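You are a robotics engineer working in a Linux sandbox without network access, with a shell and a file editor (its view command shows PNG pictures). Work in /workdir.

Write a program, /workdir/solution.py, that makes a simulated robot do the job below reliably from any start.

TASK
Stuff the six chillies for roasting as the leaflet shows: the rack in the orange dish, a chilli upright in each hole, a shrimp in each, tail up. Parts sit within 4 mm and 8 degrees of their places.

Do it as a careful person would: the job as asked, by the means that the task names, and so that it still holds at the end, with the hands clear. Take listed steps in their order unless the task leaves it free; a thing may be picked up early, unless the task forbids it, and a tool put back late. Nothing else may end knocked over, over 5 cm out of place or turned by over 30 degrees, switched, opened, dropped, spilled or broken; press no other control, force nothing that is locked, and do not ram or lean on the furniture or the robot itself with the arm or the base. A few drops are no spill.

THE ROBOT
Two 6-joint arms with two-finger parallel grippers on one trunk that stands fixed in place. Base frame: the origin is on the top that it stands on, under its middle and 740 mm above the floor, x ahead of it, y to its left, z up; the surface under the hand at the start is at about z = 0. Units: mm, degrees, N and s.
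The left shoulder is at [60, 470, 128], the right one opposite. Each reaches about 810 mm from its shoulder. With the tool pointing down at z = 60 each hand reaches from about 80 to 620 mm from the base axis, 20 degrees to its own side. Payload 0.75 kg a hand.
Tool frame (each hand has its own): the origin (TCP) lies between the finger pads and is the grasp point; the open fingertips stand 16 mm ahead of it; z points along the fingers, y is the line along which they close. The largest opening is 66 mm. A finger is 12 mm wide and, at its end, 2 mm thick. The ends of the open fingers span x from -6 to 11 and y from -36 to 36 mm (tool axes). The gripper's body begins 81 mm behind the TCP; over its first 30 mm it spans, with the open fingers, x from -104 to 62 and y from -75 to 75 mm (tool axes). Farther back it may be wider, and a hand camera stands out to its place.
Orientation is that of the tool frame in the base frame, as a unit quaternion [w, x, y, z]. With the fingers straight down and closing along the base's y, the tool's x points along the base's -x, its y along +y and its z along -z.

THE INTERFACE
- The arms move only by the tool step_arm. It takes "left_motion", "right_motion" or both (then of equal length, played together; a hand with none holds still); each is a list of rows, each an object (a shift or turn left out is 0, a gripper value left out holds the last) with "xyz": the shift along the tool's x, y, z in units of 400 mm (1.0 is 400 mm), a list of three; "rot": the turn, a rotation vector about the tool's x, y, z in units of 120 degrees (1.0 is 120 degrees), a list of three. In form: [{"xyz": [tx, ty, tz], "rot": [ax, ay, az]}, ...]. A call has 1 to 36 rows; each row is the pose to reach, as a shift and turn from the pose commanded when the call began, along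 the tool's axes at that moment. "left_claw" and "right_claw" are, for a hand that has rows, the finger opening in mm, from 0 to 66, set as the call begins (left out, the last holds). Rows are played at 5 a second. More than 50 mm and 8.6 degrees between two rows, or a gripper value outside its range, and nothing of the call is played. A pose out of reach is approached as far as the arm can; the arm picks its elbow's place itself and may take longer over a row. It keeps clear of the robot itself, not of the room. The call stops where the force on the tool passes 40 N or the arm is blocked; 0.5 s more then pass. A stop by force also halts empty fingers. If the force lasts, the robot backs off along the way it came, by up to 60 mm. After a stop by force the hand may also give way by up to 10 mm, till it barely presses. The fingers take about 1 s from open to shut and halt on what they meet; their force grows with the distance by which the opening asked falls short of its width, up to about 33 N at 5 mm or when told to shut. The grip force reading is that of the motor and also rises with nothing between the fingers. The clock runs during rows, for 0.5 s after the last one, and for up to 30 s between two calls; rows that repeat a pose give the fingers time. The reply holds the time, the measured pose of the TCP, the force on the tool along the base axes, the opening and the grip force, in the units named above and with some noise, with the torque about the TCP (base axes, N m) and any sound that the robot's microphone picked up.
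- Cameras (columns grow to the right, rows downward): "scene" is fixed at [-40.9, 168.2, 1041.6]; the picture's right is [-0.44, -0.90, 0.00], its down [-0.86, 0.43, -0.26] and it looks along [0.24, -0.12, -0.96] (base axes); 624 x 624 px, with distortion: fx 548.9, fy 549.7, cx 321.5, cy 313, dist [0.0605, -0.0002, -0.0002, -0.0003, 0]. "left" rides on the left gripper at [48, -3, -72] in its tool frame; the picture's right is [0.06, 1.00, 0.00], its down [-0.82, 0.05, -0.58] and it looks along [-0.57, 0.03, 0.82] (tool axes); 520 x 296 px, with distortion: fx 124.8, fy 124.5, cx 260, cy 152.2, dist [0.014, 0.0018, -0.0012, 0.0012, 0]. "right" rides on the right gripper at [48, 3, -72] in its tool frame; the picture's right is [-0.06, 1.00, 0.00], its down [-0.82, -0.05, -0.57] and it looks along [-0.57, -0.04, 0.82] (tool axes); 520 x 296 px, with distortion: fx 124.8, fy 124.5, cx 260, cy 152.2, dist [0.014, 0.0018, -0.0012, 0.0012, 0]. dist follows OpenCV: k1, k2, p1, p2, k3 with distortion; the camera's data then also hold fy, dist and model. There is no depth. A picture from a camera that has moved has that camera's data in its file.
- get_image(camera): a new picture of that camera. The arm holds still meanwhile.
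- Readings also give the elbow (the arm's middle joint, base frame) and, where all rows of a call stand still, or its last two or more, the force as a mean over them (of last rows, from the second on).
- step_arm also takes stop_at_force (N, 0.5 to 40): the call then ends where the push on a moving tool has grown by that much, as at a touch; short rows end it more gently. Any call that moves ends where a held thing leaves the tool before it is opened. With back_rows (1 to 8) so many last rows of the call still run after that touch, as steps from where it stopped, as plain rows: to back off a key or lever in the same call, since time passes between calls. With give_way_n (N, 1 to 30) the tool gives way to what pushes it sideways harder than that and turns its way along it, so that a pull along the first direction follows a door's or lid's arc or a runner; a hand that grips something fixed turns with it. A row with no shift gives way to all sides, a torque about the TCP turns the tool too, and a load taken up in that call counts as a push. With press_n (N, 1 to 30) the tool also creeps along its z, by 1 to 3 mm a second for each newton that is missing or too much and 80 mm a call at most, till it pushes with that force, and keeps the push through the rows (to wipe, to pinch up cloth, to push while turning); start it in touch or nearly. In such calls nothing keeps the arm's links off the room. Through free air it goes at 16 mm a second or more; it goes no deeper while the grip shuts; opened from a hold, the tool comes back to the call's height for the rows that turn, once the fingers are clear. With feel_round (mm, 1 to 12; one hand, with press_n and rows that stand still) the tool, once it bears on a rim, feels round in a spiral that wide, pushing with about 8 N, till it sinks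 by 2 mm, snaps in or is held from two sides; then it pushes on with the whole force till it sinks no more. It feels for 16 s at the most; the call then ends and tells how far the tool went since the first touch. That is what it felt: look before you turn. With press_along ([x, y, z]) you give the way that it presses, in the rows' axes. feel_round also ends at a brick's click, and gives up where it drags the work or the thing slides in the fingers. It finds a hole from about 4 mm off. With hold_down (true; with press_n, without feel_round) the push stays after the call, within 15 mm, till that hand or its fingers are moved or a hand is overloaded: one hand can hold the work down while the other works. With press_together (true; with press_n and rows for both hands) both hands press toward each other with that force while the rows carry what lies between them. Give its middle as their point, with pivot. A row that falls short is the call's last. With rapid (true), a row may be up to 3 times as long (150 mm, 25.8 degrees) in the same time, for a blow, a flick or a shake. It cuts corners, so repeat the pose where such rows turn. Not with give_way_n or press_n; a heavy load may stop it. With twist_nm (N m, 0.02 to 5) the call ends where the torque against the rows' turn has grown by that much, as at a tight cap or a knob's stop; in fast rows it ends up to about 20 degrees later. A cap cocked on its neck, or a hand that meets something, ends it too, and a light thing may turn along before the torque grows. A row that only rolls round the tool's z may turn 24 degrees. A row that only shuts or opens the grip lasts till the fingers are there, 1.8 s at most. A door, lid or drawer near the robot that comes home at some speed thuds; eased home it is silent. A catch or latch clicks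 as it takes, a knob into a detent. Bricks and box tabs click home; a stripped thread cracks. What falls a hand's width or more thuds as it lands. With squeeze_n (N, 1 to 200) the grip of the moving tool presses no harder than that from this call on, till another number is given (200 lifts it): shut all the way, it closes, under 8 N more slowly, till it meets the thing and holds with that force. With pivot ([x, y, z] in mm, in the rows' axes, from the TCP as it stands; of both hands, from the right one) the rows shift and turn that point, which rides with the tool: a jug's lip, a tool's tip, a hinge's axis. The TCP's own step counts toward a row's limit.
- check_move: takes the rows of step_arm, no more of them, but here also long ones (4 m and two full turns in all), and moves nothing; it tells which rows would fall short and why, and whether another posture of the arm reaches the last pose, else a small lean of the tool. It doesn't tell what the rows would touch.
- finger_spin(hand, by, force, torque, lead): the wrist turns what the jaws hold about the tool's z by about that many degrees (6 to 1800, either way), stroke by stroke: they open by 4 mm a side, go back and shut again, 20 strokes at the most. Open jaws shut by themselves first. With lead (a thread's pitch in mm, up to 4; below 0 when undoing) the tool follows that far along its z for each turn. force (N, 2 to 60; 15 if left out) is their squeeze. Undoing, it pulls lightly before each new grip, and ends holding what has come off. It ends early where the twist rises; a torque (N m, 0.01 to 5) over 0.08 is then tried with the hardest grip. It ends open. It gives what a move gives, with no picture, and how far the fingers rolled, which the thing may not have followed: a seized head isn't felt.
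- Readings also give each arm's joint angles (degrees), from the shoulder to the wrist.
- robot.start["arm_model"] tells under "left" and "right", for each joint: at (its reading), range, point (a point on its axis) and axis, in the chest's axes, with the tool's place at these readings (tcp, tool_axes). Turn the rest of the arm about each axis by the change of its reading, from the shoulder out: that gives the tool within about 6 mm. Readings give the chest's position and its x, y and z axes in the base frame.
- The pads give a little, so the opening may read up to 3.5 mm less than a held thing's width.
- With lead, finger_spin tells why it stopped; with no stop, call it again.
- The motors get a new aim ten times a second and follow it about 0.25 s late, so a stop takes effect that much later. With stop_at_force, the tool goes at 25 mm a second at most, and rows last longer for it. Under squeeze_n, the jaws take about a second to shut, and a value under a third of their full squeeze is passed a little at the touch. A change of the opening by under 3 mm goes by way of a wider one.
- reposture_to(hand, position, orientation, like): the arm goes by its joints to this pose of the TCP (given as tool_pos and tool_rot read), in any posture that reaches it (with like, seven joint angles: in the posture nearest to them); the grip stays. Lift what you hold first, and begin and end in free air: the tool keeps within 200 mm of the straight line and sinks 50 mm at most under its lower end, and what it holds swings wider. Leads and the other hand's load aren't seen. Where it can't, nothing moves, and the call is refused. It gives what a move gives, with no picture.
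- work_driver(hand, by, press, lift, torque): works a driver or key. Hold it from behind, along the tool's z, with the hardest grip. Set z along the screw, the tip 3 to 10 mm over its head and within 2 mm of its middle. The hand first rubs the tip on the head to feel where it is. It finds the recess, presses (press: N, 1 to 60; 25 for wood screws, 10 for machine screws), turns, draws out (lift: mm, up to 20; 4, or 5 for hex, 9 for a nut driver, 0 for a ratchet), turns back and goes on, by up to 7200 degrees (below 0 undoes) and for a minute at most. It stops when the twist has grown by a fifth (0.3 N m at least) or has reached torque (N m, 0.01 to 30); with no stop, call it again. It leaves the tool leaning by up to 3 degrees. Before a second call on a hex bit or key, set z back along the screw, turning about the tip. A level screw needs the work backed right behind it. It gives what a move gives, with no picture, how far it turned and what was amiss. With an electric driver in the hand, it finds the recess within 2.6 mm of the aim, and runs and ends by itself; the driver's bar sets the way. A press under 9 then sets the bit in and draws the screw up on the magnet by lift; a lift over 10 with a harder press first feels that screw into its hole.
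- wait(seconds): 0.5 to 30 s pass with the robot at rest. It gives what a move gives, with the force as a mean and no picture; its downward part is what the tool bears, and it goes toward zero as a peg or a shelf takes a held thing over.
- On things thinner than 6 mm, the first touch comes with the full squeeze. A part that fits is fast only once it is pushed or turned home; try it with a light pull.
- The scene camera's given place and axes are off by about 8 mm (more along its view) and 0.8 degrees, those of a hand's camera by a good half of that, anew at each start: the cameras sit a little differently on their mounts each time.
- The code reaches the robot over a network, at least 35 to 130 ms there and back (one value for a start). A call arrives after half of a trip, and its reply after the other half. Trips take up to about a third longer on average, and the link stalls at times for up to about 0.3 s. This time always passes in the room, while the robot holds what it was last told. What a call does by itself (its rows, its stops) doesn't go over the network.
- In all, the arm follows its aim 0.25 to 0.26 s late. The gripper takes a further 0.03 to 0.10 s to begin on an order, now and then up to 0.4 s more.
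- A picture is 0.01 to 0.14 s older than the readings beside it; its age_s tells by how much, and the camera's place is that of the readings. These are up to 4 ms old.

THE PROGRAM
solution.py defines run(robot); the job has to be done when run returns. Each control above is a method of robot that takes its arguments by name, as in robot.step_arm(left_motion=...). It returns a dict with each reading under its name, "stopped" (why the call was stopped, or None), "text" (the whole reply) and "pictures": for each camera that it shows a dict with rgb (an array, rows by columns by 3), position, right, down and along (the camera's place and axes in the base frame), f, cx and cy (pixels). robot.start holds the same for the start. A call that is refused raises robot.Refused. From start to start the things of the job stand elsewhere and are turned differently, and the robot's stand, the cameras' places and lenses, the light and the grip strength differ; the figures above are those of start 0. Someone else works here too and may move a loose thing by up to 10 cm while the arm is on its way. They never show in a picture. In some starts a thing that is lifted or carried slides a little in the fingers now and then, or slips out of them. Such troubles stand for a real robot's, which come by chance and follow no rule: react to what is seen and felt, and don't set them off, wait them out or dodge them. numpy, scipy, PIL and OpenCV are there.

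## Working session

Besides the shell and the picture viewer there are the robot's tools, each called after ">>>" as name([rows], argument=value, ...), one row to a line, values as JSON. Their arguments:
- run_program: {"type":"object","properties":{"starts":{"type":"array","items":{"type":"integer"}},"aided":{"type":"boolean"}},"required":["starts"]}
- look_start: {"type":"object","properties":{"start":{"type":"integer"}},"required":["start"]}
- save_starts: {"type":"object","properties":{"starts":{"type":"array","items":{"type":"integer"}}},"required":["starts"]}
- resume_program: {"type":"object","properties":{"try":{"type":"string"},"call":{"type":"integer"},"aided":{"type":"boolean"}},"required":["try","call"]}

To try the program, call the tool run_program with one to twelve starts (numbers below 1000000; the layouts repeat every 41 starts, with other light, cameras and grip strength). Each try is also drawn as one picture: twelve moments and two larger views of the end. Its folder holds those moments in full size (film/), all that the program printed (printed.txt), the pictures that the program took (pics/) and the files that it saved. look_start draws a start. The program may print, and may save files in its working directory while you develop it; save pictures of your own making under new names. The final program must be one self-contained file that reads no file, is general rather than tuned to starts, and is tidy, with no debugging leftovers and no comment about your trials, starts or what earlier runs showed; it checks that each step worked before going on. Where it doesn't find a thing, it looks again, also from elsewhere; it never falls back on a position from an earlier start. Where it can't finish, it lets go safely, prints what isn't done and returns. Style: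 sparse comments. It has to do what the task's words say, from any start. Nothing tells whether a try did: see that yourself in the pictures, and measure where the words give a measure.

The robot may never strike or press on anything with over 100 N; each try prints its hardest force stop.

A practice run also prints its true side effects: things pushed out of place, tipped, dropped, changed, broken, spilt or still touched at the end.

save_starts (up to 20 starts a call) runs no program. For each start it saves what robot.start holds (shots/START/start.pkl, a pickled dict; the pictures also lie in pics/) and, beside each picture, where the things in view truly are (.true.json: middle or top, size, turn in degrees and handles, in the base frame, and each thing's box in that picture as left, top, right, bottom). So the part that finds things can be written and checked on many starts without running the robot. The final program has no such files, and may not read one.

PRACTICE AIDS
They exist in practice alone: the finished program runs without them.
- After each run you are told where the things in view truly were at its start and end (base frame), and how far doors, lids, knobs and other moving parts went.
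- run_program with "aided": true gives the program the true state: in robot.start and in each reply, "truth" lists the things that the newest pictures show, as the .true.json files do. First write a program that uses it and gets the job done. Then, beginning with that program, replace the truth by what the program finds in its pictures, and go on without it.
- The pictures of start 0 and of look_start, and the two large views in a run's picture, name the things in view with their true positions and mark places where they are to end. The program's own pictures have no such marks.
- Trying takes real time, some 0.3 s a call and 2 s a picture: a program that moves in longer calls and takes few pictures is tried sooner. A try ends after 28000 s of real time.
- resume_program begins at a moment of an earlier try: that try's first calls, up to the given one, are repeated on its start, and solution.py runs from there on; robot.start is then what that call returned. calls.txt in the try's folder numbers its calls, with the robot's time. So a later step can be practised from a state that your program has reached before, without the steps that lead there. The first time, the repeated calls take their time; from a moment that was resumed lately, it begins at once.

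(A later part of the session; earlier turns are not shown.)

```bash
cd /workdir; sed -n 1,420p src/job.py
```

```text
# --------------------------------------------------------------------- job

HOVER, WAIST = 48.0, 28.0
# A shrimp's tail topples it unless its chilli leans inward a little; the rack stops that lean at CAP.
LEAN, CAP = 5.0, 6.3
Plan = namedtuple("Plan", "score arm part grip how")
Stop = namedtuple("Stop", "score hole spin drop")


def about(point, turn):
    return pose(None, point) @ pose(rot(turn)) @ pose(None, -np.asarray(point, float))


def likelier(narrow, wide):
    return wide if wide.quality > narrow.quality + 0.08 else narrow


def best(plans, what):
    plan = max(plans, key=lambda plan: plan.score, default=None)
    if plan is None or plan.score == -np.inf:
        raise Setback("no way to " + what)
    return plan


class Job(Bench):
    def __init__(self, robot):
        super().__init__(robot)
        self.kept, self.unchecked = set(), set()
        self.drift, self.aims = pose(), np.zeros((6, 2))

    def holder(self):
        return next((arm for arm in self.arms if arm.held is not None), None)

    def room_for(self, *parts):
        return self.room(None, [*parts, *self.arms, *(arm.held for arm in self.arms)])

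    def close_on(self, arm, part, grip, hold, refresh):
        """Come down on a part, looking on the way, and grip it. `grip` is the tool's pose in its frame."""
        self.make_way(arm)
        self.open_wide(arm)
        entry = backed(grip, 14) if hold.aside else grip
        self.travel(arm, arm.solve(raised(part.T @ entry, HOVER), 1.0))
        refresh(self.look(arm))
        arm.grip(hold.opening, rows=2)
        self.reach(arm, raised(part.T @ entry, 0 if hold.aside else 20), within=2.0, point=pad(hold.depth))
        miss = self.reach(arm, part.T @ grip, 7, 1.2, pad(hold.depth))
        if np.linalg.norm(miss) > 4.5:
            raise Setback(f"the fingers didn't get round the {part.kind.name}")
        if not hold.width[0] < arm.grip(0, hold.squeeze, rows=7) < hold.width[1]:
            arm.grip(hold.opening)
            raise Setback(f"the fingers missed the {part.kind.name}")
        off_centre = (inv(arm.T) @ part.T @ grip @ [*pad(hold.depth), 1])[1]
        part.put(shifted(part.T, -off_centre * arm.T[:3, 1]), lambda: arm.T)
        arm.held, arm.load, part.hole, part.hold = part, part.kind.mass, None, hold

    def see_rack(self, view):
        if "rack" not in view.shown:
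            self.doubted.add("rack")
            raise Setback("the rack isn't where it was")

    def measure_held(self, *views):
        """See how the part sits in the fingers; False while in doubt. One picture alone isn't believed on a long slide."""
        part = views[0].arm.held
        sights, pivot = [(view.from_hand(), Room().hides) for view in views], pose(None, pad(part.hold.depth))
        narrow, wide = (fit(part.kind.outline, part.local, pivot, spread, sights) for spread in ([2, 3, 2, 1.2, 0.6, 1.2], [2, 14, 2, 6, 0.6, 6]))
        found = likelier(narrow, wide)
        if found.quality < 0.85 - 0.11 * len(views) or len(views) == 1 and found is wide and gap(narrow.T, wide.T)[0] > 3:
            return False
        part.local = found.T
        return True

    def study_held(self, arm, poses):
        """Look at the held part from these poses of the tool, till it is plain how it sits."""
        views = []
        for T in poses:
            if T is not None:
                q = arm.solve(T, 1.0)
                if q is None:
                    continue
                self.travel(arm, q)
            views.append(self.look(arm))
            if self.measure_held(*views):
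                return True
        return False

    def let_go(self, arm, carrier):
        part = arm.held
        part.put(part.T, self.carrier(carrier))
        arm.held, arm.load = None, 0.0
        arm.grip(part.hold.release)
        return part

    def withdraw(self, arm, back=35.0):
        for mm, up in ((back, 30), (back, 10), (0, 45), (back / 2, 10), (0, 20)):
            T = backed(arm.T, mm)
            first, second = arm.line(T), arm.line(raised(T, up), start=T)
            if first and second:
                return self.check(arm, arm.follow(first + second))

    # The rack

    def rack_ends(self, rack, dish):
        return min((dish @ pose(rot([0, 0, turn])) for turn in (0, 180)), key=lambda T: gap(rack, T)[1])

    def plan_rack(self):
        rack, dish = self.world.spot("rack"), raised(self.world.spot("dish"), FLOOR)
        goal, room = self.rack_ends(rack, dish), self.room_for("rack", "dish")
        stops = [rack, raised(rack, HOVER), raised(blend(rack, goal, 0.5), HOVER), raised(goal, HOVER), goal]
        return best((Plan(ease(arm, room, [T @ grip for T in stops], 48, 100) - abs(lean) / 2, arm, None, grip, None)
                     for arm in self.arms for lean, grip in top_grips(RACK.top)), "carry the rack")

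    def lift_rack(self):
        self.confirm(self.nearer_arm(self.world.spot("rack")[:3, 3]), *{"rack", "dish"} & (self.world.known | {"rack"}))
        plan = self.plan_rack()
        arm, rack = plan.arm, Part(RACK, self.carrier("rack"), self.world.spot("rack"))
        self.close_on(arm, rack, plan.grip, RACK.top, self.see_rack)
        self.parts.append(rack)
        self.world.known.discard("rack")
        self.seated = self.fallen = False
        self.reach(arm, raised(arm.T, HOVER), free=False)
        return arm

    def over(self, arm, T, height):
        """The tool's pose with the held rack this high over T."""
        return raised(self.rack_ends(arm.held.T, T), height) @ inv(arm.held.local)

    def bring_rack(self, arm):
        """Hold the rack over the dish. It hides the dish from its own hand, so the other hand looks."""
        other = self.other(arm)
        self.measure_held(self.look(arm))
        for _ in range(4):
            if "dish" not in self.world.known - self.doubted:
                before = self.world.spot("dish")
                self.hold_aside(arm, before[:3, 3])
                self.locate("dish")
                unmoved = gap(before, self.world.spot("dish"))[0] < 5
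            else:
                unmoved = False
            dish = self.world.spot("dish")
            self.make_way(arm)
            self.travel(arm, arm.solve(self.over(arm, dish, FLOOR + HOVER), 1.0))
            room, away = self.free_space(other), bearing(dish[:3, 3] - other.chain.shoulder)
            around = (gaze(other, room, self.balls(other), dish[:3, 3], distance, away + turn + 180, away + turn, slant, 15)
                      for distance, turn, slant in product((230, 290), (-45, -20, 0, 20, 45), (40, 55)))
            if unmoved or self.peer(other, "dish", around, 3):
                return self.make_way(arm)
            self.doubted.add("dish")
        raise Setback("the dish doesn't stay in its place")

    def hold_aside(self, arm, spot):
        self.make_way(arm)
        room, balls, plans = self.free_space(arm), self.balls(arm), []
        for way, far in product(range(0, 360, 30), (130, 180)):
            q = arm.solve(pose(arm.T[:3, :3], spot * [1, 1, 0] + far * heading(way) + (DECK + HOVER + 15) * UP))
            if q is not None and clearance(arm, room, q, balls) > 15:
                seen = np.linalg.norm(arm.tool(q)[:3, 3] - self.other(arm).chain.shoulder)
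                plans.append(Plan(far / 10 + seen / 30 - strain(q), arm, None, None, q))
        self.travel(arm, best(plans, "hold the rack aside").how)

    def lower_rack(self, arm):
        """Set the rack into the dish. An end that catches on the rim tilts it, and the aim is shifted away from that end."""
        rack, aim = arm.held, np.zeros(3)

        def tool(height):
            return self.over(arm, shifted(self.world.spot("dish"), aim), FLOOR + height)

        for _ in range(4):
            if not self.study_held(arm, [None, tool(HOVER + 20), tool(HOVER + 40)]):
                raise Setback("the rack isn't seen in the fingers")
            self.reach(arm, tool(32), 15, 1.0, free=False)
            self.reach(arm, tool(9), 5, free=False)
            self.study_held(arm, [None, None])
            slope = rack.T[:3, 2] * [1, 1, 0]
            if np.linalg.norm(slope) < 0.05 and rack.T[2, 3] < FLOOR + 16:
                break
            aim += 20 * slope
            self.reach(arm, raised(arm.T, 30), free=False)
        else:
            raise Setback("the rack doesn't go into the dish")
        self.reach(arm, tool(2.5), 3, 0.9, free=False)
        self.parts.remove(self.let_go(arm, "dish"))
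        outward = np.sign(rack.T[0, 1])
        self.world.put_into("rack", "dish", flat_pose(*rack.T[:2, 3], bearing(outward * rack.T[:3, 0]), FLOOR))
        self.world.loosen("rack", 2.5, 1.5)
        self.world.known.discard("dish")
        self.seated = True
        self.withdraw(arm, 30)

    def rack_misfit(self):
        """How far the rack is from the dish's middle, judged by the handles from both ends."""
        self.confirm(self.nearer_arm(self.world.spot("rack")[:3, 3]), "rack")
        views = []
        for turn in (0, 35, -35):
            for end in (1, -1):
                target = apply(self.world.spot("rack"), [end * 70, 0, DECK])
                arm, toward = self.nearer_arm(apply(self.world.spot("rack"), [end * 400, 0, 0])), bearing(-end * self.world.spot("rack")[:3, 0]) + turn
                view = self.glance(arm, target, 170, toward + 180, toward, 25, 18)
                if view is not None and "rack" in view.shown:
                    views.append(view)
            if not views:
                self.doubted.add("rack")
                raise Setback("the rack isn't seen")
            dish = raised(self.world.spot("rack"), -FLOOR)
            found = self.measure(Handle, dish, dish, [0.01, 0.01, 2, 3, 3, 0.01], views, ["dish", *self.arms])
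            if found.quality > 0.45 and found.count > 20:
                self.world.put_into("dish", "rack", found.T)
                self.world.known.discard("dish")
                self.drift = inv(found.T) @ dish
                return np.linalg.norm(apply(self.drift, HOLES) - HOLES, axis=1).max()
        self.drift = pose()
        return np.inf

    def nudge_rack(self):
        """Slide the rack to the dish's middle by the tab at the end that is farther off."""
        home = inv(self.drift)
        end = max((pose(None, [x, 0, 0]) for x in (92, -92)), key=lambda end: gap(end, home @ end)[0])
        tab = Part(TAB, self.carrier("rack"), self.world.spot("rack") @ end)
        arm, _ = self.regrip(tab, [(0, [])])
        self.parts.append(tab)
        self.unchecked.update(part.hole for part in self.parts if part.kind is SHRIMP and part.hole is not None)
        goal = self.world.spot("rack") @ home
        self.reach(arm, goal @ end @ inv(tab.local), 1.5, 0.6, pad(TAB.top.depth), free=False)
        self.world.put_into("rack", "rack", goal)
        self.drop_tab(arm)

    def drop_tab(self, arm):
        self.parts.remove(self.let_go(arm, "rack"))
        self.world.loosen("rack", 1.5, 1.0)
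        self.withdraw(arm)

    def seat_rack(self, allowed):
        """See that the rack sits within so many mm of the dish's middle."""
        for turn in range(7):
            misfit = self.rack_misfit() if self.seated else np.inf
            if misfit < allowed + 0.15 * turn:
                return
            if misfit < 7:
                self.nudge_rack()
            elif all(part.hole is None for part in self.parts):
                arm = self.holder() or self.lift_rack()
                self.bring_rack(arm)
                self.lower_rack(arm)
            else:
                break
        raise Setback("the rack isn't seen to sit in the middle of the dish")

    # Planning for chillies and shrimps

    def berth(self, food, hole, spin=0.0):
        """Where a part is to be let down to."""
        if food is CHILLI:
            return self.world.spot("rack") @ food.seat(hole) @ about([0, 0, WAIST], [0, -LEAN, 0]) @ pose(rot([0, 0, spin]))
        return self.standing(CHILLI, hole).T @ pose(rot([0, 0, spin]), [0, 0, food.level])

    def nest(self, hole):
        """Where a shrimp's back tips its chilli inward, and where it is then stood."""
        T = self.berth(CHILLI, hole) @ pose(None, [*self.aims[hole], SHRIMP.level])
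        return T @ pose(rot([0, -11, 0]), [1, 0, 5]), T @ pose(None, [2.5, 0, 0])

    def stops(self, arm, room, food, hole, grip, hold, drops):
        """The turns about the upright with which a part can be let into a hole; a shrimp's right turn is much preferred."""
        for spin in range(0, 360, 10) if hold is not food.top else [0]:
            T, cost = self.berth(food, hole, spin), 0
            if food is SHRIMP and spin:
                cost = 25 if room.gaps(placed(T @ pose(rot([0, 10, 0])), food.balls[-4:])).min() > 3 else np.inf
            above = ease(arm, room, [raised(T, HOVER) @ grip], hold.release) - cost
            for drop in drops if above > -np.inf else []:
                P = raised(T, drop) @ grip
                yield Stop(above + ease(arm, room, [P, backed(P, 35)], hold.release) - drop + drops[0], hole, spin, drop)

    def best_stop(self, arm, room, food, hole, grip, hold, drops):
        """Where to stand a part first: a shrimp may be moved on from another chilli of the row."""
        stop = max([Stop(-np.inf, hole, 0, 0), *self.stops(arm, room, food, hole, grip, hold, drops)])
        if food is SHRIMP and hold is not food.top and stop.score < -45:
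            for other in range(6):
                if other != hole and other // 3 == hole // 3 and self.standing(food, other) is None and self.standing(CHILLI, other):
                    stop = max([stop, *(s._replace(score=min(s.score, -30) - 15) for s in self.stops(arm, room, food, other, grip, hold, drops))])
        return stop

    def fetches(self, food, T, around, hole, ends):
        """The ways to take a part that lies at T to a hole; `ends` remembers how each would end."""
        for arm, hold in product(self.arms, food.sides):
            for key, grip in side_grips(hold, T, hold.leans).items():
                case = (arm, hold, key, T[2, 1] > 0)
                if ends.get(case, 0) == -np.inf:
                    continue
                score = ease(arm, around, [T @ grip, raised(T, HOVER) @ grip], hold.opening)
                if score > -np.inf:
                    if case not in ends:
                        ends[case] = self.best_stop(arm, self.room_for(), food, hole, grip, hold, hold.drops[:2]).score
                    yield Plan(score + ends[case] - hold.cost - abs(key[2] - 33) / 4 - 4 * (arm in self.parked), arm, None, grip, hold)

    def plan_fetch(self, food, hole):
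        """The best part to fetch; failing that, one to lift with a steeper hand and lay down better."""
        plans, ends, hold = [], {}, food.sides[0]
        for part in self.lying(food):
            around = self.room_for(part)
            urge = 200 * (self.ground(*part.centre[:2])[0] == "rack")
            plans += [plan._replace(score=plan.score + urge, part=part) for plan in self.fetches(food, part.T, around, hole, ends)]
            for arm, (key, grip) in product(self.arms, side_grips(hold, part.T, (0, 10, 20, 30)).items()):
                score = ease(arm, around, [part.T @ grip, raised(part.T, HOVER) @ grip], hold.opening)
                plans.append(Plan(score + urge - 80 - key[2] / 3 - np.linalg.norm(part.centre - arm.chain.shoulder) / 50, arm, part, grip, hold))
        return best(plans, f"pick up a {food.name}")

    def plan_rest(self, arm, hole):
        """A free spot on the board from which the held part can be fetched."""
        part, board = arm.held, self.world.spot(arm.held.kind.board)
        food, room, grip = part.kind, self.room_for(), inv(part.local)
        options, ends = [], {}
        for x, y, yaw, rest in product(range(-80, 81, 40), range(-80, 81, 40), range(0, 360, 30), range(len(food.rests))):
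            T = food.lying(*apply(board, [x, y, 0])[:2], yaw, rest, BOARD)
            if (T @ grip)[2, 2] < -0.5 and room.gaps(placed(raised(T, 12), food.balls)).min() > 8:
                options.append((ease(arm, room, [raised(T, 2) @ grip, raised(T, HOVER) @ grip], part.hold.opening), len(options), T))
        plans = []
        for score, _, T in sorted(options, reverse=True)[:150]:
            if score > -np.inf:
                onward = max((plan.score for plan in self.fetches(food, T, room, hole, ends)), default=-np.inf)
                plans.append(Plan(score + max(onward, -200) - gap(T, part.T)[1] / 30, arm, part, grip, T))
        return best(plans, f"lay the {food.name} down").how

    def plan_regrip(self, part, ways):
        """How to grip a standing part from above and take it through one of these lists of poses, each with its cost."""
        room, hold, plans = self.room_for(part), part.kind.top, []
        for arm, (lean, grip) in product(self.arms, top_grips(hold)):
            start = ease(arm, room, [part.T @ grip, raised(part.T, HOVER) @ grip], hold.opening) - abs(lean) / 3 - 4 * (arm in self.parked)
            for cost, poses in ways if start > -np.inf else []:
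                plans.append(Plan(start + ease(arm, room, [T @ grip for T in poses], hold.release) - cost, arm, part, grip, poses))
        return best(plans, f"grip the {part.kind.name} from above")

    def turns(self, part):
        """The ways to turn a standing shrimp's tail outward while its head stays in the chilli."""
        others = self.room_for(part, self.standing(CHILLI, part.hole))
        spin = self.spin(part)
        for start, lift in product((spin, spin - 360 * np.sign(spin)), (5, 16, 28)):
            poses = [raised(self.berth(SHRIMP, part.hole, s), lift) for s in np.linspace(start, 0, int(abs(start) / 8) + 2)]
            free = min(others.gaps(placed(T, SHRIMP.balls[3:])).min() for T in poses)
            if free > 1:
                yield lift / 3 + abs(start) / 30 + 2 * max(7 - free, 0), [part.T, *poses, *self.nest(part.hole)]

    # Handling chillies and shrimps

    def fetch(self, food, hole):
        self.search(food)
        _, arm, part, grip, hold = self.plan_fetch(food, hole)
        known = self.count(food)

        def refresh(view):
            self.review(view, food, part)
            if part not in self.parts or self.count(food) < known:
                raise Setback(f"a {food.name} isn't where it was")

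        self.close_on(arm, part, grip, hold, refresh)
        self.reach(arm, raised(arm.T, HOVER), 16)
        self.measure_held(self.look(arm))

    def lay_down(self, arm, hole):
        part, T = arm.held, self.plan_rest(arm, hole)
        self.travel(arm, arm.solve(raised(T, HOVER) @ inv(part.local), 1.0))
        self.measure_held(self.look(arm))
        self.reach(arm, raised(T, 20) @ inv(part.local), within=2.0)
        self.reach(arm, raised(T, 2) @ inv(part.local), 6, 1.5)
        self.let_go(arm, part.kind.board).put(T)
        self.withdraw(arm, 20)

    def deliver(self, arm, hole):
        """Stand the held part in the rack, or lay it down where this grip won't do."""
        part = arm.held
        self.confirm(arm, "rack")
        stop = self.best_stop(arm, self.room_for(), part.kind, hole, inv(part.local), part.hold, part.hold.drops)
        if stop.score == -np.inf or not self.stand(arm, *stop[1:]):
            self.lay_down(arm, hole)

    def stand(self, arm, hole, spin, drop):
        """Let the held part down into its place, unless it has slid. False if it can't be seen how it sits."""
        part, before = arm.held, arm.held.local

        def tool(height):
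            return raised(self.berth(part.kind, hole, spin), height) @ inv(part.local)

        if not self.study_held(arm, [tool(HOVER + rise) for rise in (6, 36, 66)]) and part.hold is not part.kind.top:
            return False
        if gap(arm.T, tool(HOVER + 6))[0] > 12:
            self.travel(arm, arm.solve(tool(HOVER + 6), 1.0))
            self.look(arm)
        if "rack" not in self.doubted and gap(before, part.local)[0] < 5:
            for height, step, within in ((HOVER, 12, 1.5), (drop + 14, 8, 1.2), (drop, 5, 1.2)):
                self.reach(arm, tool(height), step, within, part.local[:3, 3])
            self.release(arm, hole, spin)
        return True

    def place(self, part, hole, spin=0.0):
        """Note a part as standing in a hole, till a look tells better."""
        part.put(self.berth(part.kind, hole, spin * (part.kind is SHRIMP)), self.carrier("rack"))
        part.hole = hole
        self.unchecked.add(hole)

    def release(self, arm, hole, spin=0.0):
        self.place(self.let_go(arm, "rack"), hole, spin)
        self.world.loosen("rack", 0.6, 0.3)
        self.withdraw(arm)

    def lose(self, arm):
        """What slips out over an empty hole may have gone into it."""
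        part, T = arm.held, arm.held.T
        super().lose(arm)
        for hole in range(6) if isinstance(part.kind, Food) else []:
            if self.standing(part.kind, hole) is None and (part.kind is CHILLI or self.standing(CHILLI, hole) is not None):
                local = inv(self.berth(part.kind, hole)) @ T
                if np.linalg.norm(local[:2, 3]) < 18:
                    self.place(part, hole, bearing(local[:3, 0]))
                    self.parts.append(part)

    def regrip(self, part, ways):
        plan = self.plan_regrip(part, ways)
        self.close_on(plan.arm, part, plan.grip, part.kind.top, self.see_rack)
        return plan.arm, plan.how

    def straighten(self, hole):
```

```bash
cd /workdir; sed -n 420,660p src/job.py
```

```text
    def straighten(self, hole):
        part, T = self.standing(CHILLI, hole), self.berth(CHILLI, hole)
        arm, _ = self.regrip(part, [(0, [raised(T, 4)])])
        grip, tip = inv(part.local), part.local[:3, 3]
        self.reach(arm, raised(part.T, 4) @ grip)
        self.reach(arm, raised(T, 4) @ grip, 3, 0.8, tip)
        self.reach(arm, raised(T, 0.3) @ grip, 2, 0.8, tip, free=False)
        self.release(arm, hole)

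    def nestle(self, hole):
        """Turn a shrimp's tail outward, tip its chilli inward with it, and stand it on its head."""
        part = self.standing(SHRIMP, hole)
        arm, (_, lifted, *turning, _, _) = self.regrip(part, list(self.turns(part)))
        grip, head, back = inv(part.local), part.local[:3, 3], apply(part.local, [0, 0, 33])
        self.reach(arm, lifted @ grip, 6, 1.5, head)
        path = [arm.solve(T @ grip, 1.0) for T in turning]
        if any(q is None for q in path):
            raise Setback(f"the {arm.side} arm doesn't reach")
        self.check(arm, arm.follow(path))
        tipping, T = self.nest(hole)
        self.reach(arm, raised(T, 5) @ grip, 5, 1.2, head)
        self.reach(arm, tipping @ grip, 2, 0.8, back, free=False)
        self.place(self.standing(CHILLI, hole), hole)
        self.reach(arm, raised(T, 4) @ grip, 3, 0.8, head)
        self.reach(arm, raised(T, 0.3) @ grip, 2, free=False)
        self.release(arm, hole)

    def lift_out(self, part, hole):
        T = self.berth(SHRIMP, hole)
        arm, _ = self.regrip(part, [(0, [raised(T, HOVER), T])])
        self.reach(arm, raised(arm.T, HOVER))

    # Checking

    def measure_standing(self, part, views):
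        level, spread = (WAIST, [3, 3, 0.01, 1, 1, 1.2]) if part.kind is CHILLI else (20, [3.5, 4, 6, 1.5, 1.5, 2])
        pivot, hides = pose(None, [0, 0, level]), self.room(views[0].arm, [part]).hides
        guesses, fits = [(part.T, 1), (part.T, 2.5)], []
        if part.kind is SHRIMP:
            upright = raised(self.berth(SHRIMP, part.hole, self.spin(part)), 2.5)
            guesses += [(upright @ pose(rot(11 * heading(way))), 1.3) for way in range(0, 360, 45)]
        for T, wide in guesses:
            for search, scale in ((True, wide), (False, 1.5), (False, 1.5)):
                found = fit(part.kind.outline, T, T @ pivot, scale * np.array(spread), [(view, hides) for view in views], part.kind.colour, search)
                T = found.T
            fits.append(found)
            if found.quality > 0.78:
                break
        return max(fits, key=lambda found: found.quality)

    def rest_chilli(self, part):
        """A seated chilli rocks about its waist, which a shrimp pushes outward a little; its mouth tells how far."""
        seat = self.world.spot("rack") @ CHILLI.seat(part.hole) @ pose(None, [self.standing(SHRIMP, part.hole) is not None, 0, 0])
        mouth = apply(inv(seat) @ part.T, [0, 0, LENGTH])
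        if mouth[2] < LENGTH + 2:
            part.put(seat @ about([0, 0, WAIST], np.degrees(np.cross(UP, mouth) / (LENGTH - WAIST))))

    def spin(self, part):
        return bearing((inv(self.berth(SHRIMP, part.hole)) @ part.T)[:3, 0])

    def inspect(self, hole):
        """Measure what stands in a hole, from two sides or more."""
        busy = [arm for arm in self.arms if arm not in self.parked]
        arm, views = busy[0] if busy else self.nearer_arm(self.world.spot("rack")[:3, 3]), []
        self.confirm(arm, "rack")
        target = apply(self.world.spot("rack"), HOLES[hole] + [0, 0, 30])
        away, parts = bearing(target - arm.chain.shoulder), [self.standing(food, hole) for food in (CHILLI, SHRIMP)]
        missing = parts = [part for part in parts if part is not None]
        for turn, slant in ((-50, 40), (50, 40), (0, 10), (-90, 25), (90, 25)):
            view = self.glance(arm, target, 140, away + turn + 180, away + turn, slant, 13)
            if view is not None and "rack" in view.shown:
                views.append(view)
            if len(views) >= 2:
                missing = []
                for part in parts[::-1]:
                    found = self.measure_standing(part, views)
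                    if found.quality > part.kind.standing_bar:
                        part.put(found.T)
                        if part.kind is CHILLI:
                            self.rest_chilli(part)
                    else:
                        missing.append(part)
                if not missing:
                    break
        if len(views) < 2:
            self.doubted.add("rack")
            raise Setback("the rack isn't seen")
        self.unchecked.discard(hole)
        if missing and missing[0] is parts[-1]:
            self.parts.remove(parts[-1])
            raise Setback(f"the {parts[-1].kind.name} doesn't stand in its place")

    def posture(self, part, drift=pose()):
        """A standing part's turn (sideways, outward, round the upright) and the shift of its middle, against its place."""
        local = inv(part.kind.seat(part.hole)) @ drift @ part.local
        return rotvec(local[:3, :3]), part.kind.centre(local) - part.kind.middle

    def is_crooked(self, part, slack=0.0):
        (sideways, outward, spin), shift = self.posture(part)
        if part.kind is CHILLI:
            return shift[2] > 1.5
        off = max(np.linalg.norm(shift), np.linalg.norm(self.posture(part, self.drift)[1]) - 0.4)
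        return np.linalg.norm([sideways, max(outward, -CAP), spin]) > 7.3 + slack or off > 3.2 + slack

    def correct_aim(self, hole):
        """Learn from how a shrimp has come to stand where to aim for this hole."""
        part = self.standing(SHRIMP, hole)
        (turn, shift), lean = self.posture(part), self.posture(self.standing(CHILLI, hole))[0][1]
        miss = (shift + self.posture(part, self.drift)[1])[:2] / 2 - [-0.8, 0]
        toppled = lean > -2.5 or turn[1] - lean > 3.5
        self.aims[hole] = np.clip(self.aims[hole] - ([0.6, 0] if toppled else 0.7 * miss), -2, 2)

    # The order of the work

    def fill(self, food, hole):
        """Get a part to stand in a hole, a shrimp with its tail outward."""
        for _ in range(16):
            part = self.standing(food, hole)
            stray = next((part for part in self.parts if part.kind is SHRIMP and part.hole is not None and part not in self.kept), None)
            if self.holder() is not None:
                self.deliver(self.holder(), hole)
            elif self.unchecked:
                self.inspect(min(self.unchecked))
            elif food is SHRIMP and self.standing(CHILLI, hole) is None:
                return
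            elif part is None:
                self.lift_out(stray, hole) if food is SHRIMP and stray else self.fetch(food, hole)
            elif food is CHILLI and self.is_crooked(part) and self.standing(SHRIMP, hole) is None:
                self.straighten(hole)
            elif food is SHRIMP and abs(self.spin(part)) > 12:
                self.nestle(hole)
            else:
                return self.kept.add(part)
        raise Setback(f"the {food.name} doesn't get into its place")

    def set_right(self, hole, slack):
        for turn in range(4):
            self.fill(SHRIMP, hole)
            part = self.standing(SHRIMP, hole)
            if part is None:
                return
            if turn:
                self.correct_aim(hole)
            if turn == 3 or not self.is_crooked(part, slack):
                return
            self.nestle(hole)

    def audit(self):
        self.unchecked.update(range(6))
        while self.unchecked:
            self.inspect(min(self.unchecked))

    def faults(self, slack):
        for food, hole in product((CHILLI, SHRIMP), range(6)):
            part = self.standing(food, hole)
            if part is None or self.is_crooked(part, slack):
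                yield f"the {food.name} of hole {hole + 1} is " + ("missing" if part is None else "crooked")

    def recover(self):
        for arm in self.arms:
            with suppress(Setback, self.robot.Refused):
                if arm.held is not None and arm.held.kind is TAB:
                    self.drop_tab(arm)
                if clearance(arm, self.room(arm, [arm.held]), arm.q, self.balls(arm)) < 12 or arm.held is None and arm.T[2, 3] < 100:
                    self.withdraw(arm, 0 if arm.held else 35)

    def set_down(self, arm):
        """Be rid of a held part: on its board if that can be done, else just over what lies under it."""
        part = arm.held
        if isinstance(part.kind, Food):
            with suppress(Setback):
                return self.lay_down(arm, next((hole for hole in range(6) if self.standing(CHILLI, hole)), 0) if part.kind is SHRIMP else 0)
        if arm.held is part:
            room, balls = self.room(arm, [part]), self.balls(arm)
            drop = next(mm for mm in range(0, 900, 2) if room.gaps(placed(raised(arm.T, -mm), balls)).min() < 2)
            with suppress(Setback):
                self.reach(arm, raised(arm.T, -drop), 5, free=False)
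            if arm.held is part:
                self.lose(arm)
            self.withdraw(arm)

    def persist(self, step, *details, tries=5):
        for _ in range(tries):
            try:
                step(*details)
                return True
            except (Setback, self.robot.Refused) as why:
                print(f"Setback: {why}.")
                self.recover()
        if self.holder() is not None:
            with suppress(Setback, self.robot.Refused):
                self.set_down(self.holder())
        return False

    def order(self, food):
        """The far row first; in each row, first the hole farthest from where the parts lie."""
        holes, board = apply(self.world.spot("rack"), HOLES), self.world.spot(food.board)[:3, 3]
        return sorted(range(6), key=lambda hole: (hole // 3, -np.linalg.norm(holes[hole] - board)))

    def work(self):
        """Do the job; returns what isn't done."""
        if not self.persist(self.survey, tries=2):
            return ["the things weren't all found, so nothing was begun"]
        for food in (CHILLI, SHRIMP):
            self.persist(self.search, food)
        if not self.persist(self.seat_rack, 2.5):
            return ["the rack isn't in the dish, and no chilli or shrimp is in place"]
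        for food in (CHILLI, SHRIMP):
            for hole in self.order(food):
                self.persist(self.fill, food, hole)
            self.persist(self.seat_rack, 2.5 if food is CHILLI else 1.4, tries=2)
        for turn in range(6):
            slack = 0.12 * turn
            for hole in self.order(SHRIMP):
                self.persist(self.fill, CHILLI, hole, tries=2)
                self.persist(self.set_right, hole, slack, tries=3)
            centred = self.persist(self.seat_rack, 2.4 + 2 * slack, tries=2)
            checked = self.persist(self.audit, tries=3)
            left = list(self.faults(slack + 0.12)) + ["the rack isn't seen to be centred"] * (not centred) + ["the holes aren't all checked"] * (not checked)
            if not left:
                break
        return left


def run(robot):
    job = Job(robot)
    left = job.work()
    for arm in job.arms:
        job.persist(job.park, arm, tries=2)
    print("Not done: " + "; ".join(left) + "." if left else "All six chillies are stuffed.")
```

```bash
cd /workdir; cat src/bench.py src/food.py
```

```text
# ------------------------------------------------------------------- bench

# Views for the left arm, mirrored for the right: target, distance, the tool's heading, and the way and angle of the slant.
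TOUR = [((260, 290), 370, 180, 0, 0), ((230, 30), 320, 180, -90, 12), ((400, 20), 290, 180, 0, 20), ((280, 130), 330, -90, -90, 15),
        ((280, 300), 290, 90, 0, 20), ((290, 40), 250, 135, -60, 30), ((270, 290), 270, -135, -90, 25), ((300, 0), 230, -120, -30, 25)]
FLATS = ("shrimp board", "dish", "rack", "chilli board")
OPEN, LEAFLET_BAR = 66, 0.55


class Setback(Exception):
    """A step went wrong; it may be tried again."""


class Bench:
    """What is known of the things on the top, and the ways to move among them and look at them."""

    def __init__(self, robot):
        self.robot = robot
        self.arms = [Arm(robot, "right"), Arm(robot, "left")]
        self.world = World(self.arms)
        self.parts, self.parked, self.doubted = [], set(), set()
        self.leaflet, self.leaflet_score = flat_pose(460, 0, -90), LEAFLET_BAR
        self.charted, self.seated, self.fallen, self.views = False, False, False, {}

    def carrier(self, name):
        return partial(self.world.spot, name) if name else pose

    def lying(self, food):
        return [part for part in self.parts if part.kind is food and part.hole is None and all(part is not arm.held for arm in self.arms)]

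    def standing(self, food, hole):
        return next((part for part in self.parts if part.kind is food and part.hole == hole), None)

    def count(self, food):
        return sum(part.kind is food for part in self.parts)

    def nearer_arm(self, point):
        return min(self.arms, key=lambda arm: np.linalg.norm(arm.chain.shoulder - point))

    def room(self, mover, skip=()):
        room = Room()
        room.box(pose(), [-55, -55, 0], [55, 55, 1100])
        room.box(self.leaflet @ pose(rot([-20, 0, 0])), [-350, -8, -50], [350, 200, 290])
        for arm in self.arms:
            room.posts += [(*arm.chain.shoulder[:2], radius, top) for radius, top in ((116, 84), (76, 190))]
            if arm is not mover and arm not in skip:
                room.add(arm_balls(arm, arm.q, np.vstack([HAND_BALLS, [[0, 0, -35, 55]]])))
        frames = [(name, self.world.spot(name)) for name in self.world.known if name not in skip]
        if self.seated and "dish" not in skip:
            frames.append(("dish", shifted(self.world.spot("rack"), -FLOOR * UP)))
        for part in self.parts:
            if part.kind is RACK and part not in skip:
                frames.append(("rack", part.T))
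            elif part not in skip:
                room.add(placed(part.T, part.kind.balls))
        for name, T in frames:
            for low, high in BOXES[name]:
                room.box(T, low, high)
        return room

    def free_space(self, arm, skip=()):
        """The room to keep clear of; while things are unaccounted for, it takes in all that may stand on the top."""
        room = self.room(arm, (arm.held, *skip))
        if not self.charted:
            room.box(pose(), [100, -600, 0], [520, 600, 110 if any(part.hole is not None for part in self.parts) else 80])
        return room

    @staticmethod
    def balls(arm):
        hand = hand_balls(arm.opening)
        return hand if arm.held is None else np.vstack([hand, placed(arm.held.local, arm.held.kind.balls)])

    # Moving

    def check(self, arm, went):
        part = arm.held
        if part is not None and not (part.hold.width[0] < arm.opening < part.hold.width[1] and arm.squeeze > 3):
            self.lose(arm)
            raise Setback(f"the {part.kind.name} left the fingers")
        if not went:
            raise Setback(f"the {arm.side} arm was stopped: {arm.reply['stopped']}")

    def lose(self, arm):
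        part, arm.held, arm.load = arm.held, None, 0.0
        self.parts.remove(part)
        self.fallen = part.kind is RACK
        arm.grip(part.hold.release)

    def travel(self, arm, q):
        route = None if q is None else find_route(arm, self.free_space(arm), q, self.balls(arm))
        if route is None:
            raise Setback(f"the {arm.side} arm has no clear way")
        self.parked.discard(arm)
        self.check(arm, arm.follow(route, rest=2))

    def reach(self, arm, T, step=12.0, within=None, point=(0, 0, 0), **options):
        path = arm.line(T, step)
        if path is None:
            raise Setback(f"the {arm.side} arm doesn't reach")
        self.check(arm, arm.follow(path, **options))
        if within:
            self.check(arm, arm.settle(T, within, point))
        return apply(arm.T, point) - apply(T, point)

    def park(self, arm):
        if arm not in self.parked:
            self.travel(arm, arm.solve(pose(tool_axes(180, 0), [300, arm.chain.shoulder[1], 220])))
            self.parked.add(arm)

    def other(self, arm):
        return self.arms[arm is self.arms[0]]

    def make_way(self, arm):
        if self.other(arm).held is None:
            self.park(self.other(arm))

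    def open_wide(self, arm):
        if arm.held is None and arm.opening < OPEN - 3:
            arm.grip(OPEN, rows=2)

    # Looking

    def look(self, arm):
        view = View(arm, self.robot.get_image(camera=arm.side)["pictures"][arm.side])
        if not self.charted and arm.opening > OPEN - 3:
            self.world.seat_camera(view)
        view.shown, missed = self.world.absorb(view, lambda name: self.room(arm, [name]))
        self.doubted = (self.doubted | missed) - view.shown
        self.views[arm] = view
        return view

    def prospect(self, arm, q, name):
        """How much of a flat thing's outline, lengthwise and across, a picture from q would show."""
        now, arm.q = arm.q, q
        room = self.room(arm, [name])
        edges = self.world.in_sight(self.views[arm], name, arm.camera(q, arm.error)[0], self.world.x, lambda name: room)
        arm.q = now
        lengthwise = np.sum(np.abs(edges[:, 1, 0]) > 0.7)
        return np.sqrt(lengthwise * (len(edges) - lengthwise))

    def peer(self, arm, name, options, tries=2):
        """Look for a partly hidden thing from the best of these postures, till it shows where it was thought."""
        room, balls = self.free_space(arm), self.balls(arm)
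        options = [q for q in options if q is not None and strain(q) < 3 and clearance(arm, room, q, balls) > 25]
        options.sort(key=lambda q: np.abs(q - arm.q).sum() / 25 - min(self.prospect(arm, q, name), 35))
        for q in options[:tries]:
            self.travel(arm, q)
            view = self.look(arm)
            if name in view.shown:
                return view
        return None

    def glance(self, arm, target, *wish):
        self.make_way(arm)
        self.open_wide(arm)
        q = gaze(arm, self.free_space(arm), self.balls(arm), np.asarray(target, float), *wish)
        if q is None:
            return None
        self.travel(arm, q)
        return self.look(arm)

    def tour(self, arm, shift=0.0):
        side = np.sign(arm.chain.shoulder[1])
        for (x, y), distance, head, toward, slant in TOUR:
            view = self.glance(arm, (x - shift / 2, side * (y + shift), 0), distance, side * head, side * toward, slant)
            if view is not None:
                yield view

    def admit(self, view, name):
        """Look for a flat thing in a picture. Of its two like ways round, it gets the one nearer to what it had."""
        world, before = self.world, self.world.x[SPOTS[name]][2]

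        def guesses(lift):
            return [(x, y, before + wrap(yaw - before, 180)) for score, x, y, yaw in flat_guesses(view, name, lift)[:3] if score > 0.36]

        places = guesses(world.stance[name][2, 3])
        if name == "rack" and self.fallen:
            # It may have come down on the dish's rim or on a board's edge.
            starts = [flat_pose(*place, lift) for lift in (0, 13, 26) for place in guesses(lift)]
            fits = [self.measure(RACK, T, raised(T, DECK), [8, 5, 3, 5, 5, 6], [view], [name]) for T in starts]
            fits = [found for found in fits if found.quality > 0.7 and found.count > 90]
            if not fits:
                return False
            place, world.stance[name] = split(max(fits, key=lambda found: found.quality).T)
            places = [place]
            if max(gap(world.stance[name], pose())) < 2.5:
                world.stance[name] = pose()
        found = world.admit(view, name, places, lambda name: self.room(view.arm, [name]))
        if found:
            self.doubted.discard(name)
        return found

    def survey(self):
        """Find the flat things, and from them how each arm differs from its readings."""
        world = self.world
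        for arm in self.arms:
            before = world.x.copy(), world.P.copy(), set(world.known)
            for shift in (0, 50, -50):
                agreed = 0
                for view in self.tour(arm, shift):
                    agreed += min(len(view.shown), 2)
                    for name in FLATS:
                        if name not in world.known and (world.known or name == FLATS[0] or shift):
                            self.admit(view, name)
                    if "rack" in world.known:
                        for score, *place in leaflet_guesses(view, world.x[SPOTS["rack"]][0] + 50):
                            if score > self.leaflet_score:
                                self.leaflet, self.leaflet_score = flat_pose(*place), score
                if agreed >= 7 and not self.doubted:
                    break
                world.keep(before[0].copy(), before[1].copy())
                world.known, self.doubted = set(before[2]), set()
            else:
                raise Setback(f"the {arm.side} hand's pictures don't agree with each other")
        self.doubted.clear()
        self.locate(*(name for name in FLATS if name not in world.known))
        if self.leaflet_score == LEAFLET_BAR:
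            self.leaflet[0, 3] = 15 + max(apply(world.spot(name), EDGES[name][:, 0])[:, 0].max() for name in FLATS)
        self.charted = True

    def locate(self, *names):
        """Find these flat things anew: first near where they were, then anywhere."""
        world, charted = self.world, self.charted
        missing = [name for name in FLATS if name in names]
        world.known -= set(missing)
        self.charted = False
        lookers = [self.other(arm) if arm.held.kind is RACK else arm for arm in self.arms if arm.held is not None]
        try:
            while missing:
                last = world.spot(missing[0])[:3, 3]
                arms = lookers or sorted(self.arms, key=lambda arm: arm is not self.nearer_arm(last))
                near = (self.glance(arms[0], last, 300, head) for head in (180, 130, -130) if last.any())
                for view in chain(filter(None, near), *(self.tour(arm, shift) for shift in (0, 60) for arm in arms)):
                    missing = [name for name in missing if not self.admit(view, name)]
                    if not missing:
                        return
                raise Setback("not found: " + ", ".join(missing))
        finally:
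            self.charted = charted

    def confirm(self, arm, *names):
        """Make sure that these flat things stand where they were thought."""
        unsure = [name for name in names if name in self.doubted or name not in self.world.known]
        if unsure and all(name in self.world.known for name in unsure):
            view = self.glance(arm, self.world.spot(unsure[0])[:3, 3], 240, 180)
            unsure = [name for name in unsure if view is None or name not in view.shown]
        if unsure:
            self.locate(*unsure)

    def ground(self, x, y):
        """What a thing at this spot lies on, and how high that is."""
        for name, height in (("rack", DECK), ("dish", FLOOR), ("chilli board", BOARD), ("shrimp board", BOARD)):
            T = self.world.spot(name)
            if name in self.world.known and np.all(np.abs(apply(inv(T), [x, y, 0])[:2]) < BOXES[name][0][1][:2]):
                return name, T[2, 3] + height
        return None, 0.0

    def measure(self, kind, guess, pivot, spread, views, skip):
        hides = self.room(views[0].arm, skip).hides
        return fit(kind.outline, guess, pivot, spread, [(view, hides) for view in views], kind.colour)

    def measure_lying(self, food, T, view, skip, wide=1.0):
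        return self.measure(food, T, pose(None, food.centre(T)), [1, 1, 5 * wide, 3.5 * wide, 3.5 * wide, 0.7], [view], skip)

    def in_full_view(self, view, food, T, skip, within):
        eye, pts = view.C[:3, 3], apply(T, food.shape.centres)
        distance = np.linalg.norm(eye - food.centre(T))
        seen = view.clear(view.pixels(pts), 6) & ~self.room(view.arm, skip).hides(eye, pts)
        return seen.mean() > 0.8 and distance < within and eye[2] - food.centre(T)[2] > 0.6 * distance

    def review(self, view, food, wanted=None):
        """Bring the list of lying parts up to date with a picture."""
        for part in self.lying(food):
            if part is wanted or self.in_full_view(view, food, part.T, [part], 240):
                found = self.measure_lying(food, part.T, view, [part])
                if found.quality > food.bar and found.count > 20:
                    part.put(found.T)
                elif part is wanted or found.quality < food.bar - 0.15:
                    self.parts.remove(part)
        for level in (0.7 * BOARD, FLOOR + DECK):
            for _, x, y, yaw, rest in food.guesses(view, level) if self.count(food) < 6 else []:
                name, ground = self.ground(x, y)
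                T = food.lying(x, y, yaw, rest, ground)
                if abs(ground - level) < 10 and self.count(food) < 6 and self.is_new(food, T) and self.in_full_view(view, food, T, [], 330):
                    tries = [self.measure_lying(food, food.lying(x, y, yaw + turn, rest, ground), view, [], 1.6) for turn in food.turns]
                    found = max(tries, key=lambda found: found.quality)
                    if found.quality > food.bar and self.is_new(food, found.T):
                        self.parts.append(Part(food, self.carrier(name), found.T))

    def is_new(self, food, T):
        room = Room()
        for part in self.parts:
            room.add(placed(part.T, part.kind.balls))
        return np.median(room.gaps(placed(T, food.balls * [1, 1, 1, 0]))) > 2

    def search(self, food):
        """Look till all six are accounted for: on their board, round the dish, and then everywhere."""
        board, dish = self.world.spot(food.board), self.world.spot("rack" if self.seated else "dish")
        spots = [board[:3, 3] + [x, y, 0] for x, y in ((-70, 0), (-100, 70), (-100, -70), (10, 70), (10, -70), (50, 0))]
        spots += [(board[:3, 3] + dish[:3, 3]) / 2] + [apply(dish, [x, y, 0]) for x, y in ((0, 0), (0, 110), (0, -110), (140, 0), (-140, 0))]
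        spots += sorted((np.array([x, y, 0.0]) for x in (150, 290, 430) for y in range(-560, 561, 160)),
                        key=lambda spot: np.linalg.norm(spot - board[:3, 3]))
        for k, spot in enumerate(spots):
            if self.count(food) == 6:
                return
            view = self.glance(self.nearer_arm(spot + 0.3 * board[:3, 3]), spot, 210, 180 + 25 * ((k + 1) % 3 - 1))
            if view is not None:
                self.review(view, food)


# ------------------------------------------------------------------- parts

FLOOR = 4.0


@dataclass(eq=False)
class Hold:
    """A way to grip: where on the part, and how far in from the fingertips."""
    frame: np.ndarray
    depth: float
    opening: float
    width: tuple
    release: float
    squeeze: float
    drops: tuple
    leans: tuple
    aside: float = 0.0
    cost: float = 0.0


class Rack:
    name, colour, bar, mass = "rack", None, 0.6, 0.35
    top = Hold(pose(None, [0, 0, DECK]), 12, 48, (22, 36), 42, 200, (0,), range(-30, 31, 5))
    balls = np.array([[x, y, z, 4] for x in np.linspace(-90, 90, 7) for y in (-55, 0, 55) for z in (4, 38)], float)

    @staticmethod
    def outline(eye):
        return EDGES["rack"], np.zeros(len(EDGES["rack"]), bool)


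class Tab:
    """An end of the rack, by which it can be slid with the chillies in it."""
    name, mass, balls = "rack", 0.0, np.array([[0.0, 0, 60, 1]])
    top = Hold(pose(None, [0, 0, 58]), 5, 54, (34, 46), 52, 15, (0,), range(-30, 31, 10))


class Handle:
    """The nearer of the dish's two handles: all that shows well of it once the rack is in."""
    colour = "orange"

    @staticmethod
    def outline(eye):
        return HANDLE * [np.sign(eye[0]), np.sign(eye[0]), 1], np.ones(len(HANDLE), bool)


class Food:
    mass = 0.02

    def __init__(self):
        self.balls, self.outline, self.board = self.shape.balls, self.shape.outline, self.name + " board"

    def seat(self, hole):
        """Its place in the rack's frame, with its x pointing outward."""
        x, y, _ = HOLES[hole]
        return flat_pose(x, y, 90 * np.sign(y), self.level)

    def lying(self, x, y, yaw, rest, ground):
        turn, height = self.rests[rest]
        R = rot([0, 0, yaw]) @ rot(turn)
        return pose(R, [x, y, ground + height] - R @ self.middle)

    def centre(self, T):
        return apply(T, self.middle)

    def guesses(self, view, ground, cell=2.0):
        """Where such things seem to lie, as (score, x, y, yaw, rest), best first."""
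        found, (x, y) = [], stencil_grid(56, cell)
        low, high = view.C[:2, 3] - 300, view.C[:2, 3] + 300
        for rest in range(len(self.rests)):
            T = self.lying(0, 0, 0, rest, 0)
            centres = apply(T, self.shape.centres)
            out = np.hypot(x[..., None] - centres[:, 0], y[..., None] - centres[:, 1]) - self.shape.radii
            stencils = self.stencils(out.min(axis=2) < 0, np.abs(out.min(axis=2) - 6) < 4, out.argmin(axis=2))
            edges = self.outline(apply(inv(T), 400 * UP))[0] @ T[:3, :3].T + [T[:3, 3], [0, 0, 0]]
            hits = view.scan(stencils, edges, ground + self.rests[rest][1], cell, range(0, 360, 10), low, high, 30)
            found += [(*hit, rest) for hit in hits if hit[0] > 0.3]
        return sorted(found, reverse=True)[:12]


class Chilli(Food):
    """Its frame has the tip for its origin and z toward the mouth."""
    name, shape, colour, bar, standing_bar = "chilli", chilli_shape(), "yellow", 0.62, 0.55
    middle, rests, level, turns = (0, 0, 44), [([0, 81, 0], 14.3)], 0.0, (0, 180)
    sides = (Hold(pose(None, [0, 0, 60]), 7, 52, (27, 38), 43, 15, (3,), range(20, 46, 5)),
             Hold(pose(None, [0, 0, 68]), 3, 18, (1, 10), 14, 15, (3,), (45, 50, 55), aside=13, cost=40))
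    top = Hold(pose(None, [0, 0, 62]), 5, 46, (27, 38), 43, 12, (1.5,), range(-30, 31, 10))

    @staticmethod
    def stencils(inside, outside, ring):
        return {"yellow": balanced(inside, outside)}


class Shrimp(Food):
    """Its frame has the head's end for its origin, z along the straight part and x toward the tail."""
    name, shape, colour, bar, standing_bar = "shrimp", shrimp_shape(), None, 0.8, 0.65
    middle, rests, level, turns = (18, 0, 32), [([-92, 0, 0], 8.3), ([92, 0, 0], 8.3)], 33.5, (0,)
    sides = (Hold(pose(rot([0, 6, 0]), [0, 0, 37]), 3, 36, (10, 21), 28, 12, (9, 12, 15, 18, 21), range(25, 46, 5)),)
    top = Hold(pose(None, [5, 0, 50]), 6, 32, (9, 21), 30, 15, (2,), range(-30, 31, 10))

    @staticmethod
    def stencils(inside, outside, ring):
        body, tail = inside & (ring <= 25), inside & (ring > 25)
        return {"flesh": balanced(body, outside, 0.65), "red": balanced(tail, body, 0.35)}


RACK, TAB, CHILLI, SHRIMP = Rack(), Tab(), Chilli(), Shrimp()


class Part:
    """Its pose is kept against what carries it: a board, the rack, a hand or the top itself."""

    def __init__(self, kind, carrier, T):
        self.kind, self.hole, self.hold = kind, None, None
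        self.put(T, carrier)

    def put(self, T, carrier=None):
        self.carrier = carrier or self.carrier
        self.local = inv(self.carrier()) @ T

    @property
    def T(self):
        return self.carrier() @ self.local

    @property
    def centre(self):
        return self.kind.centre(self.T)
```

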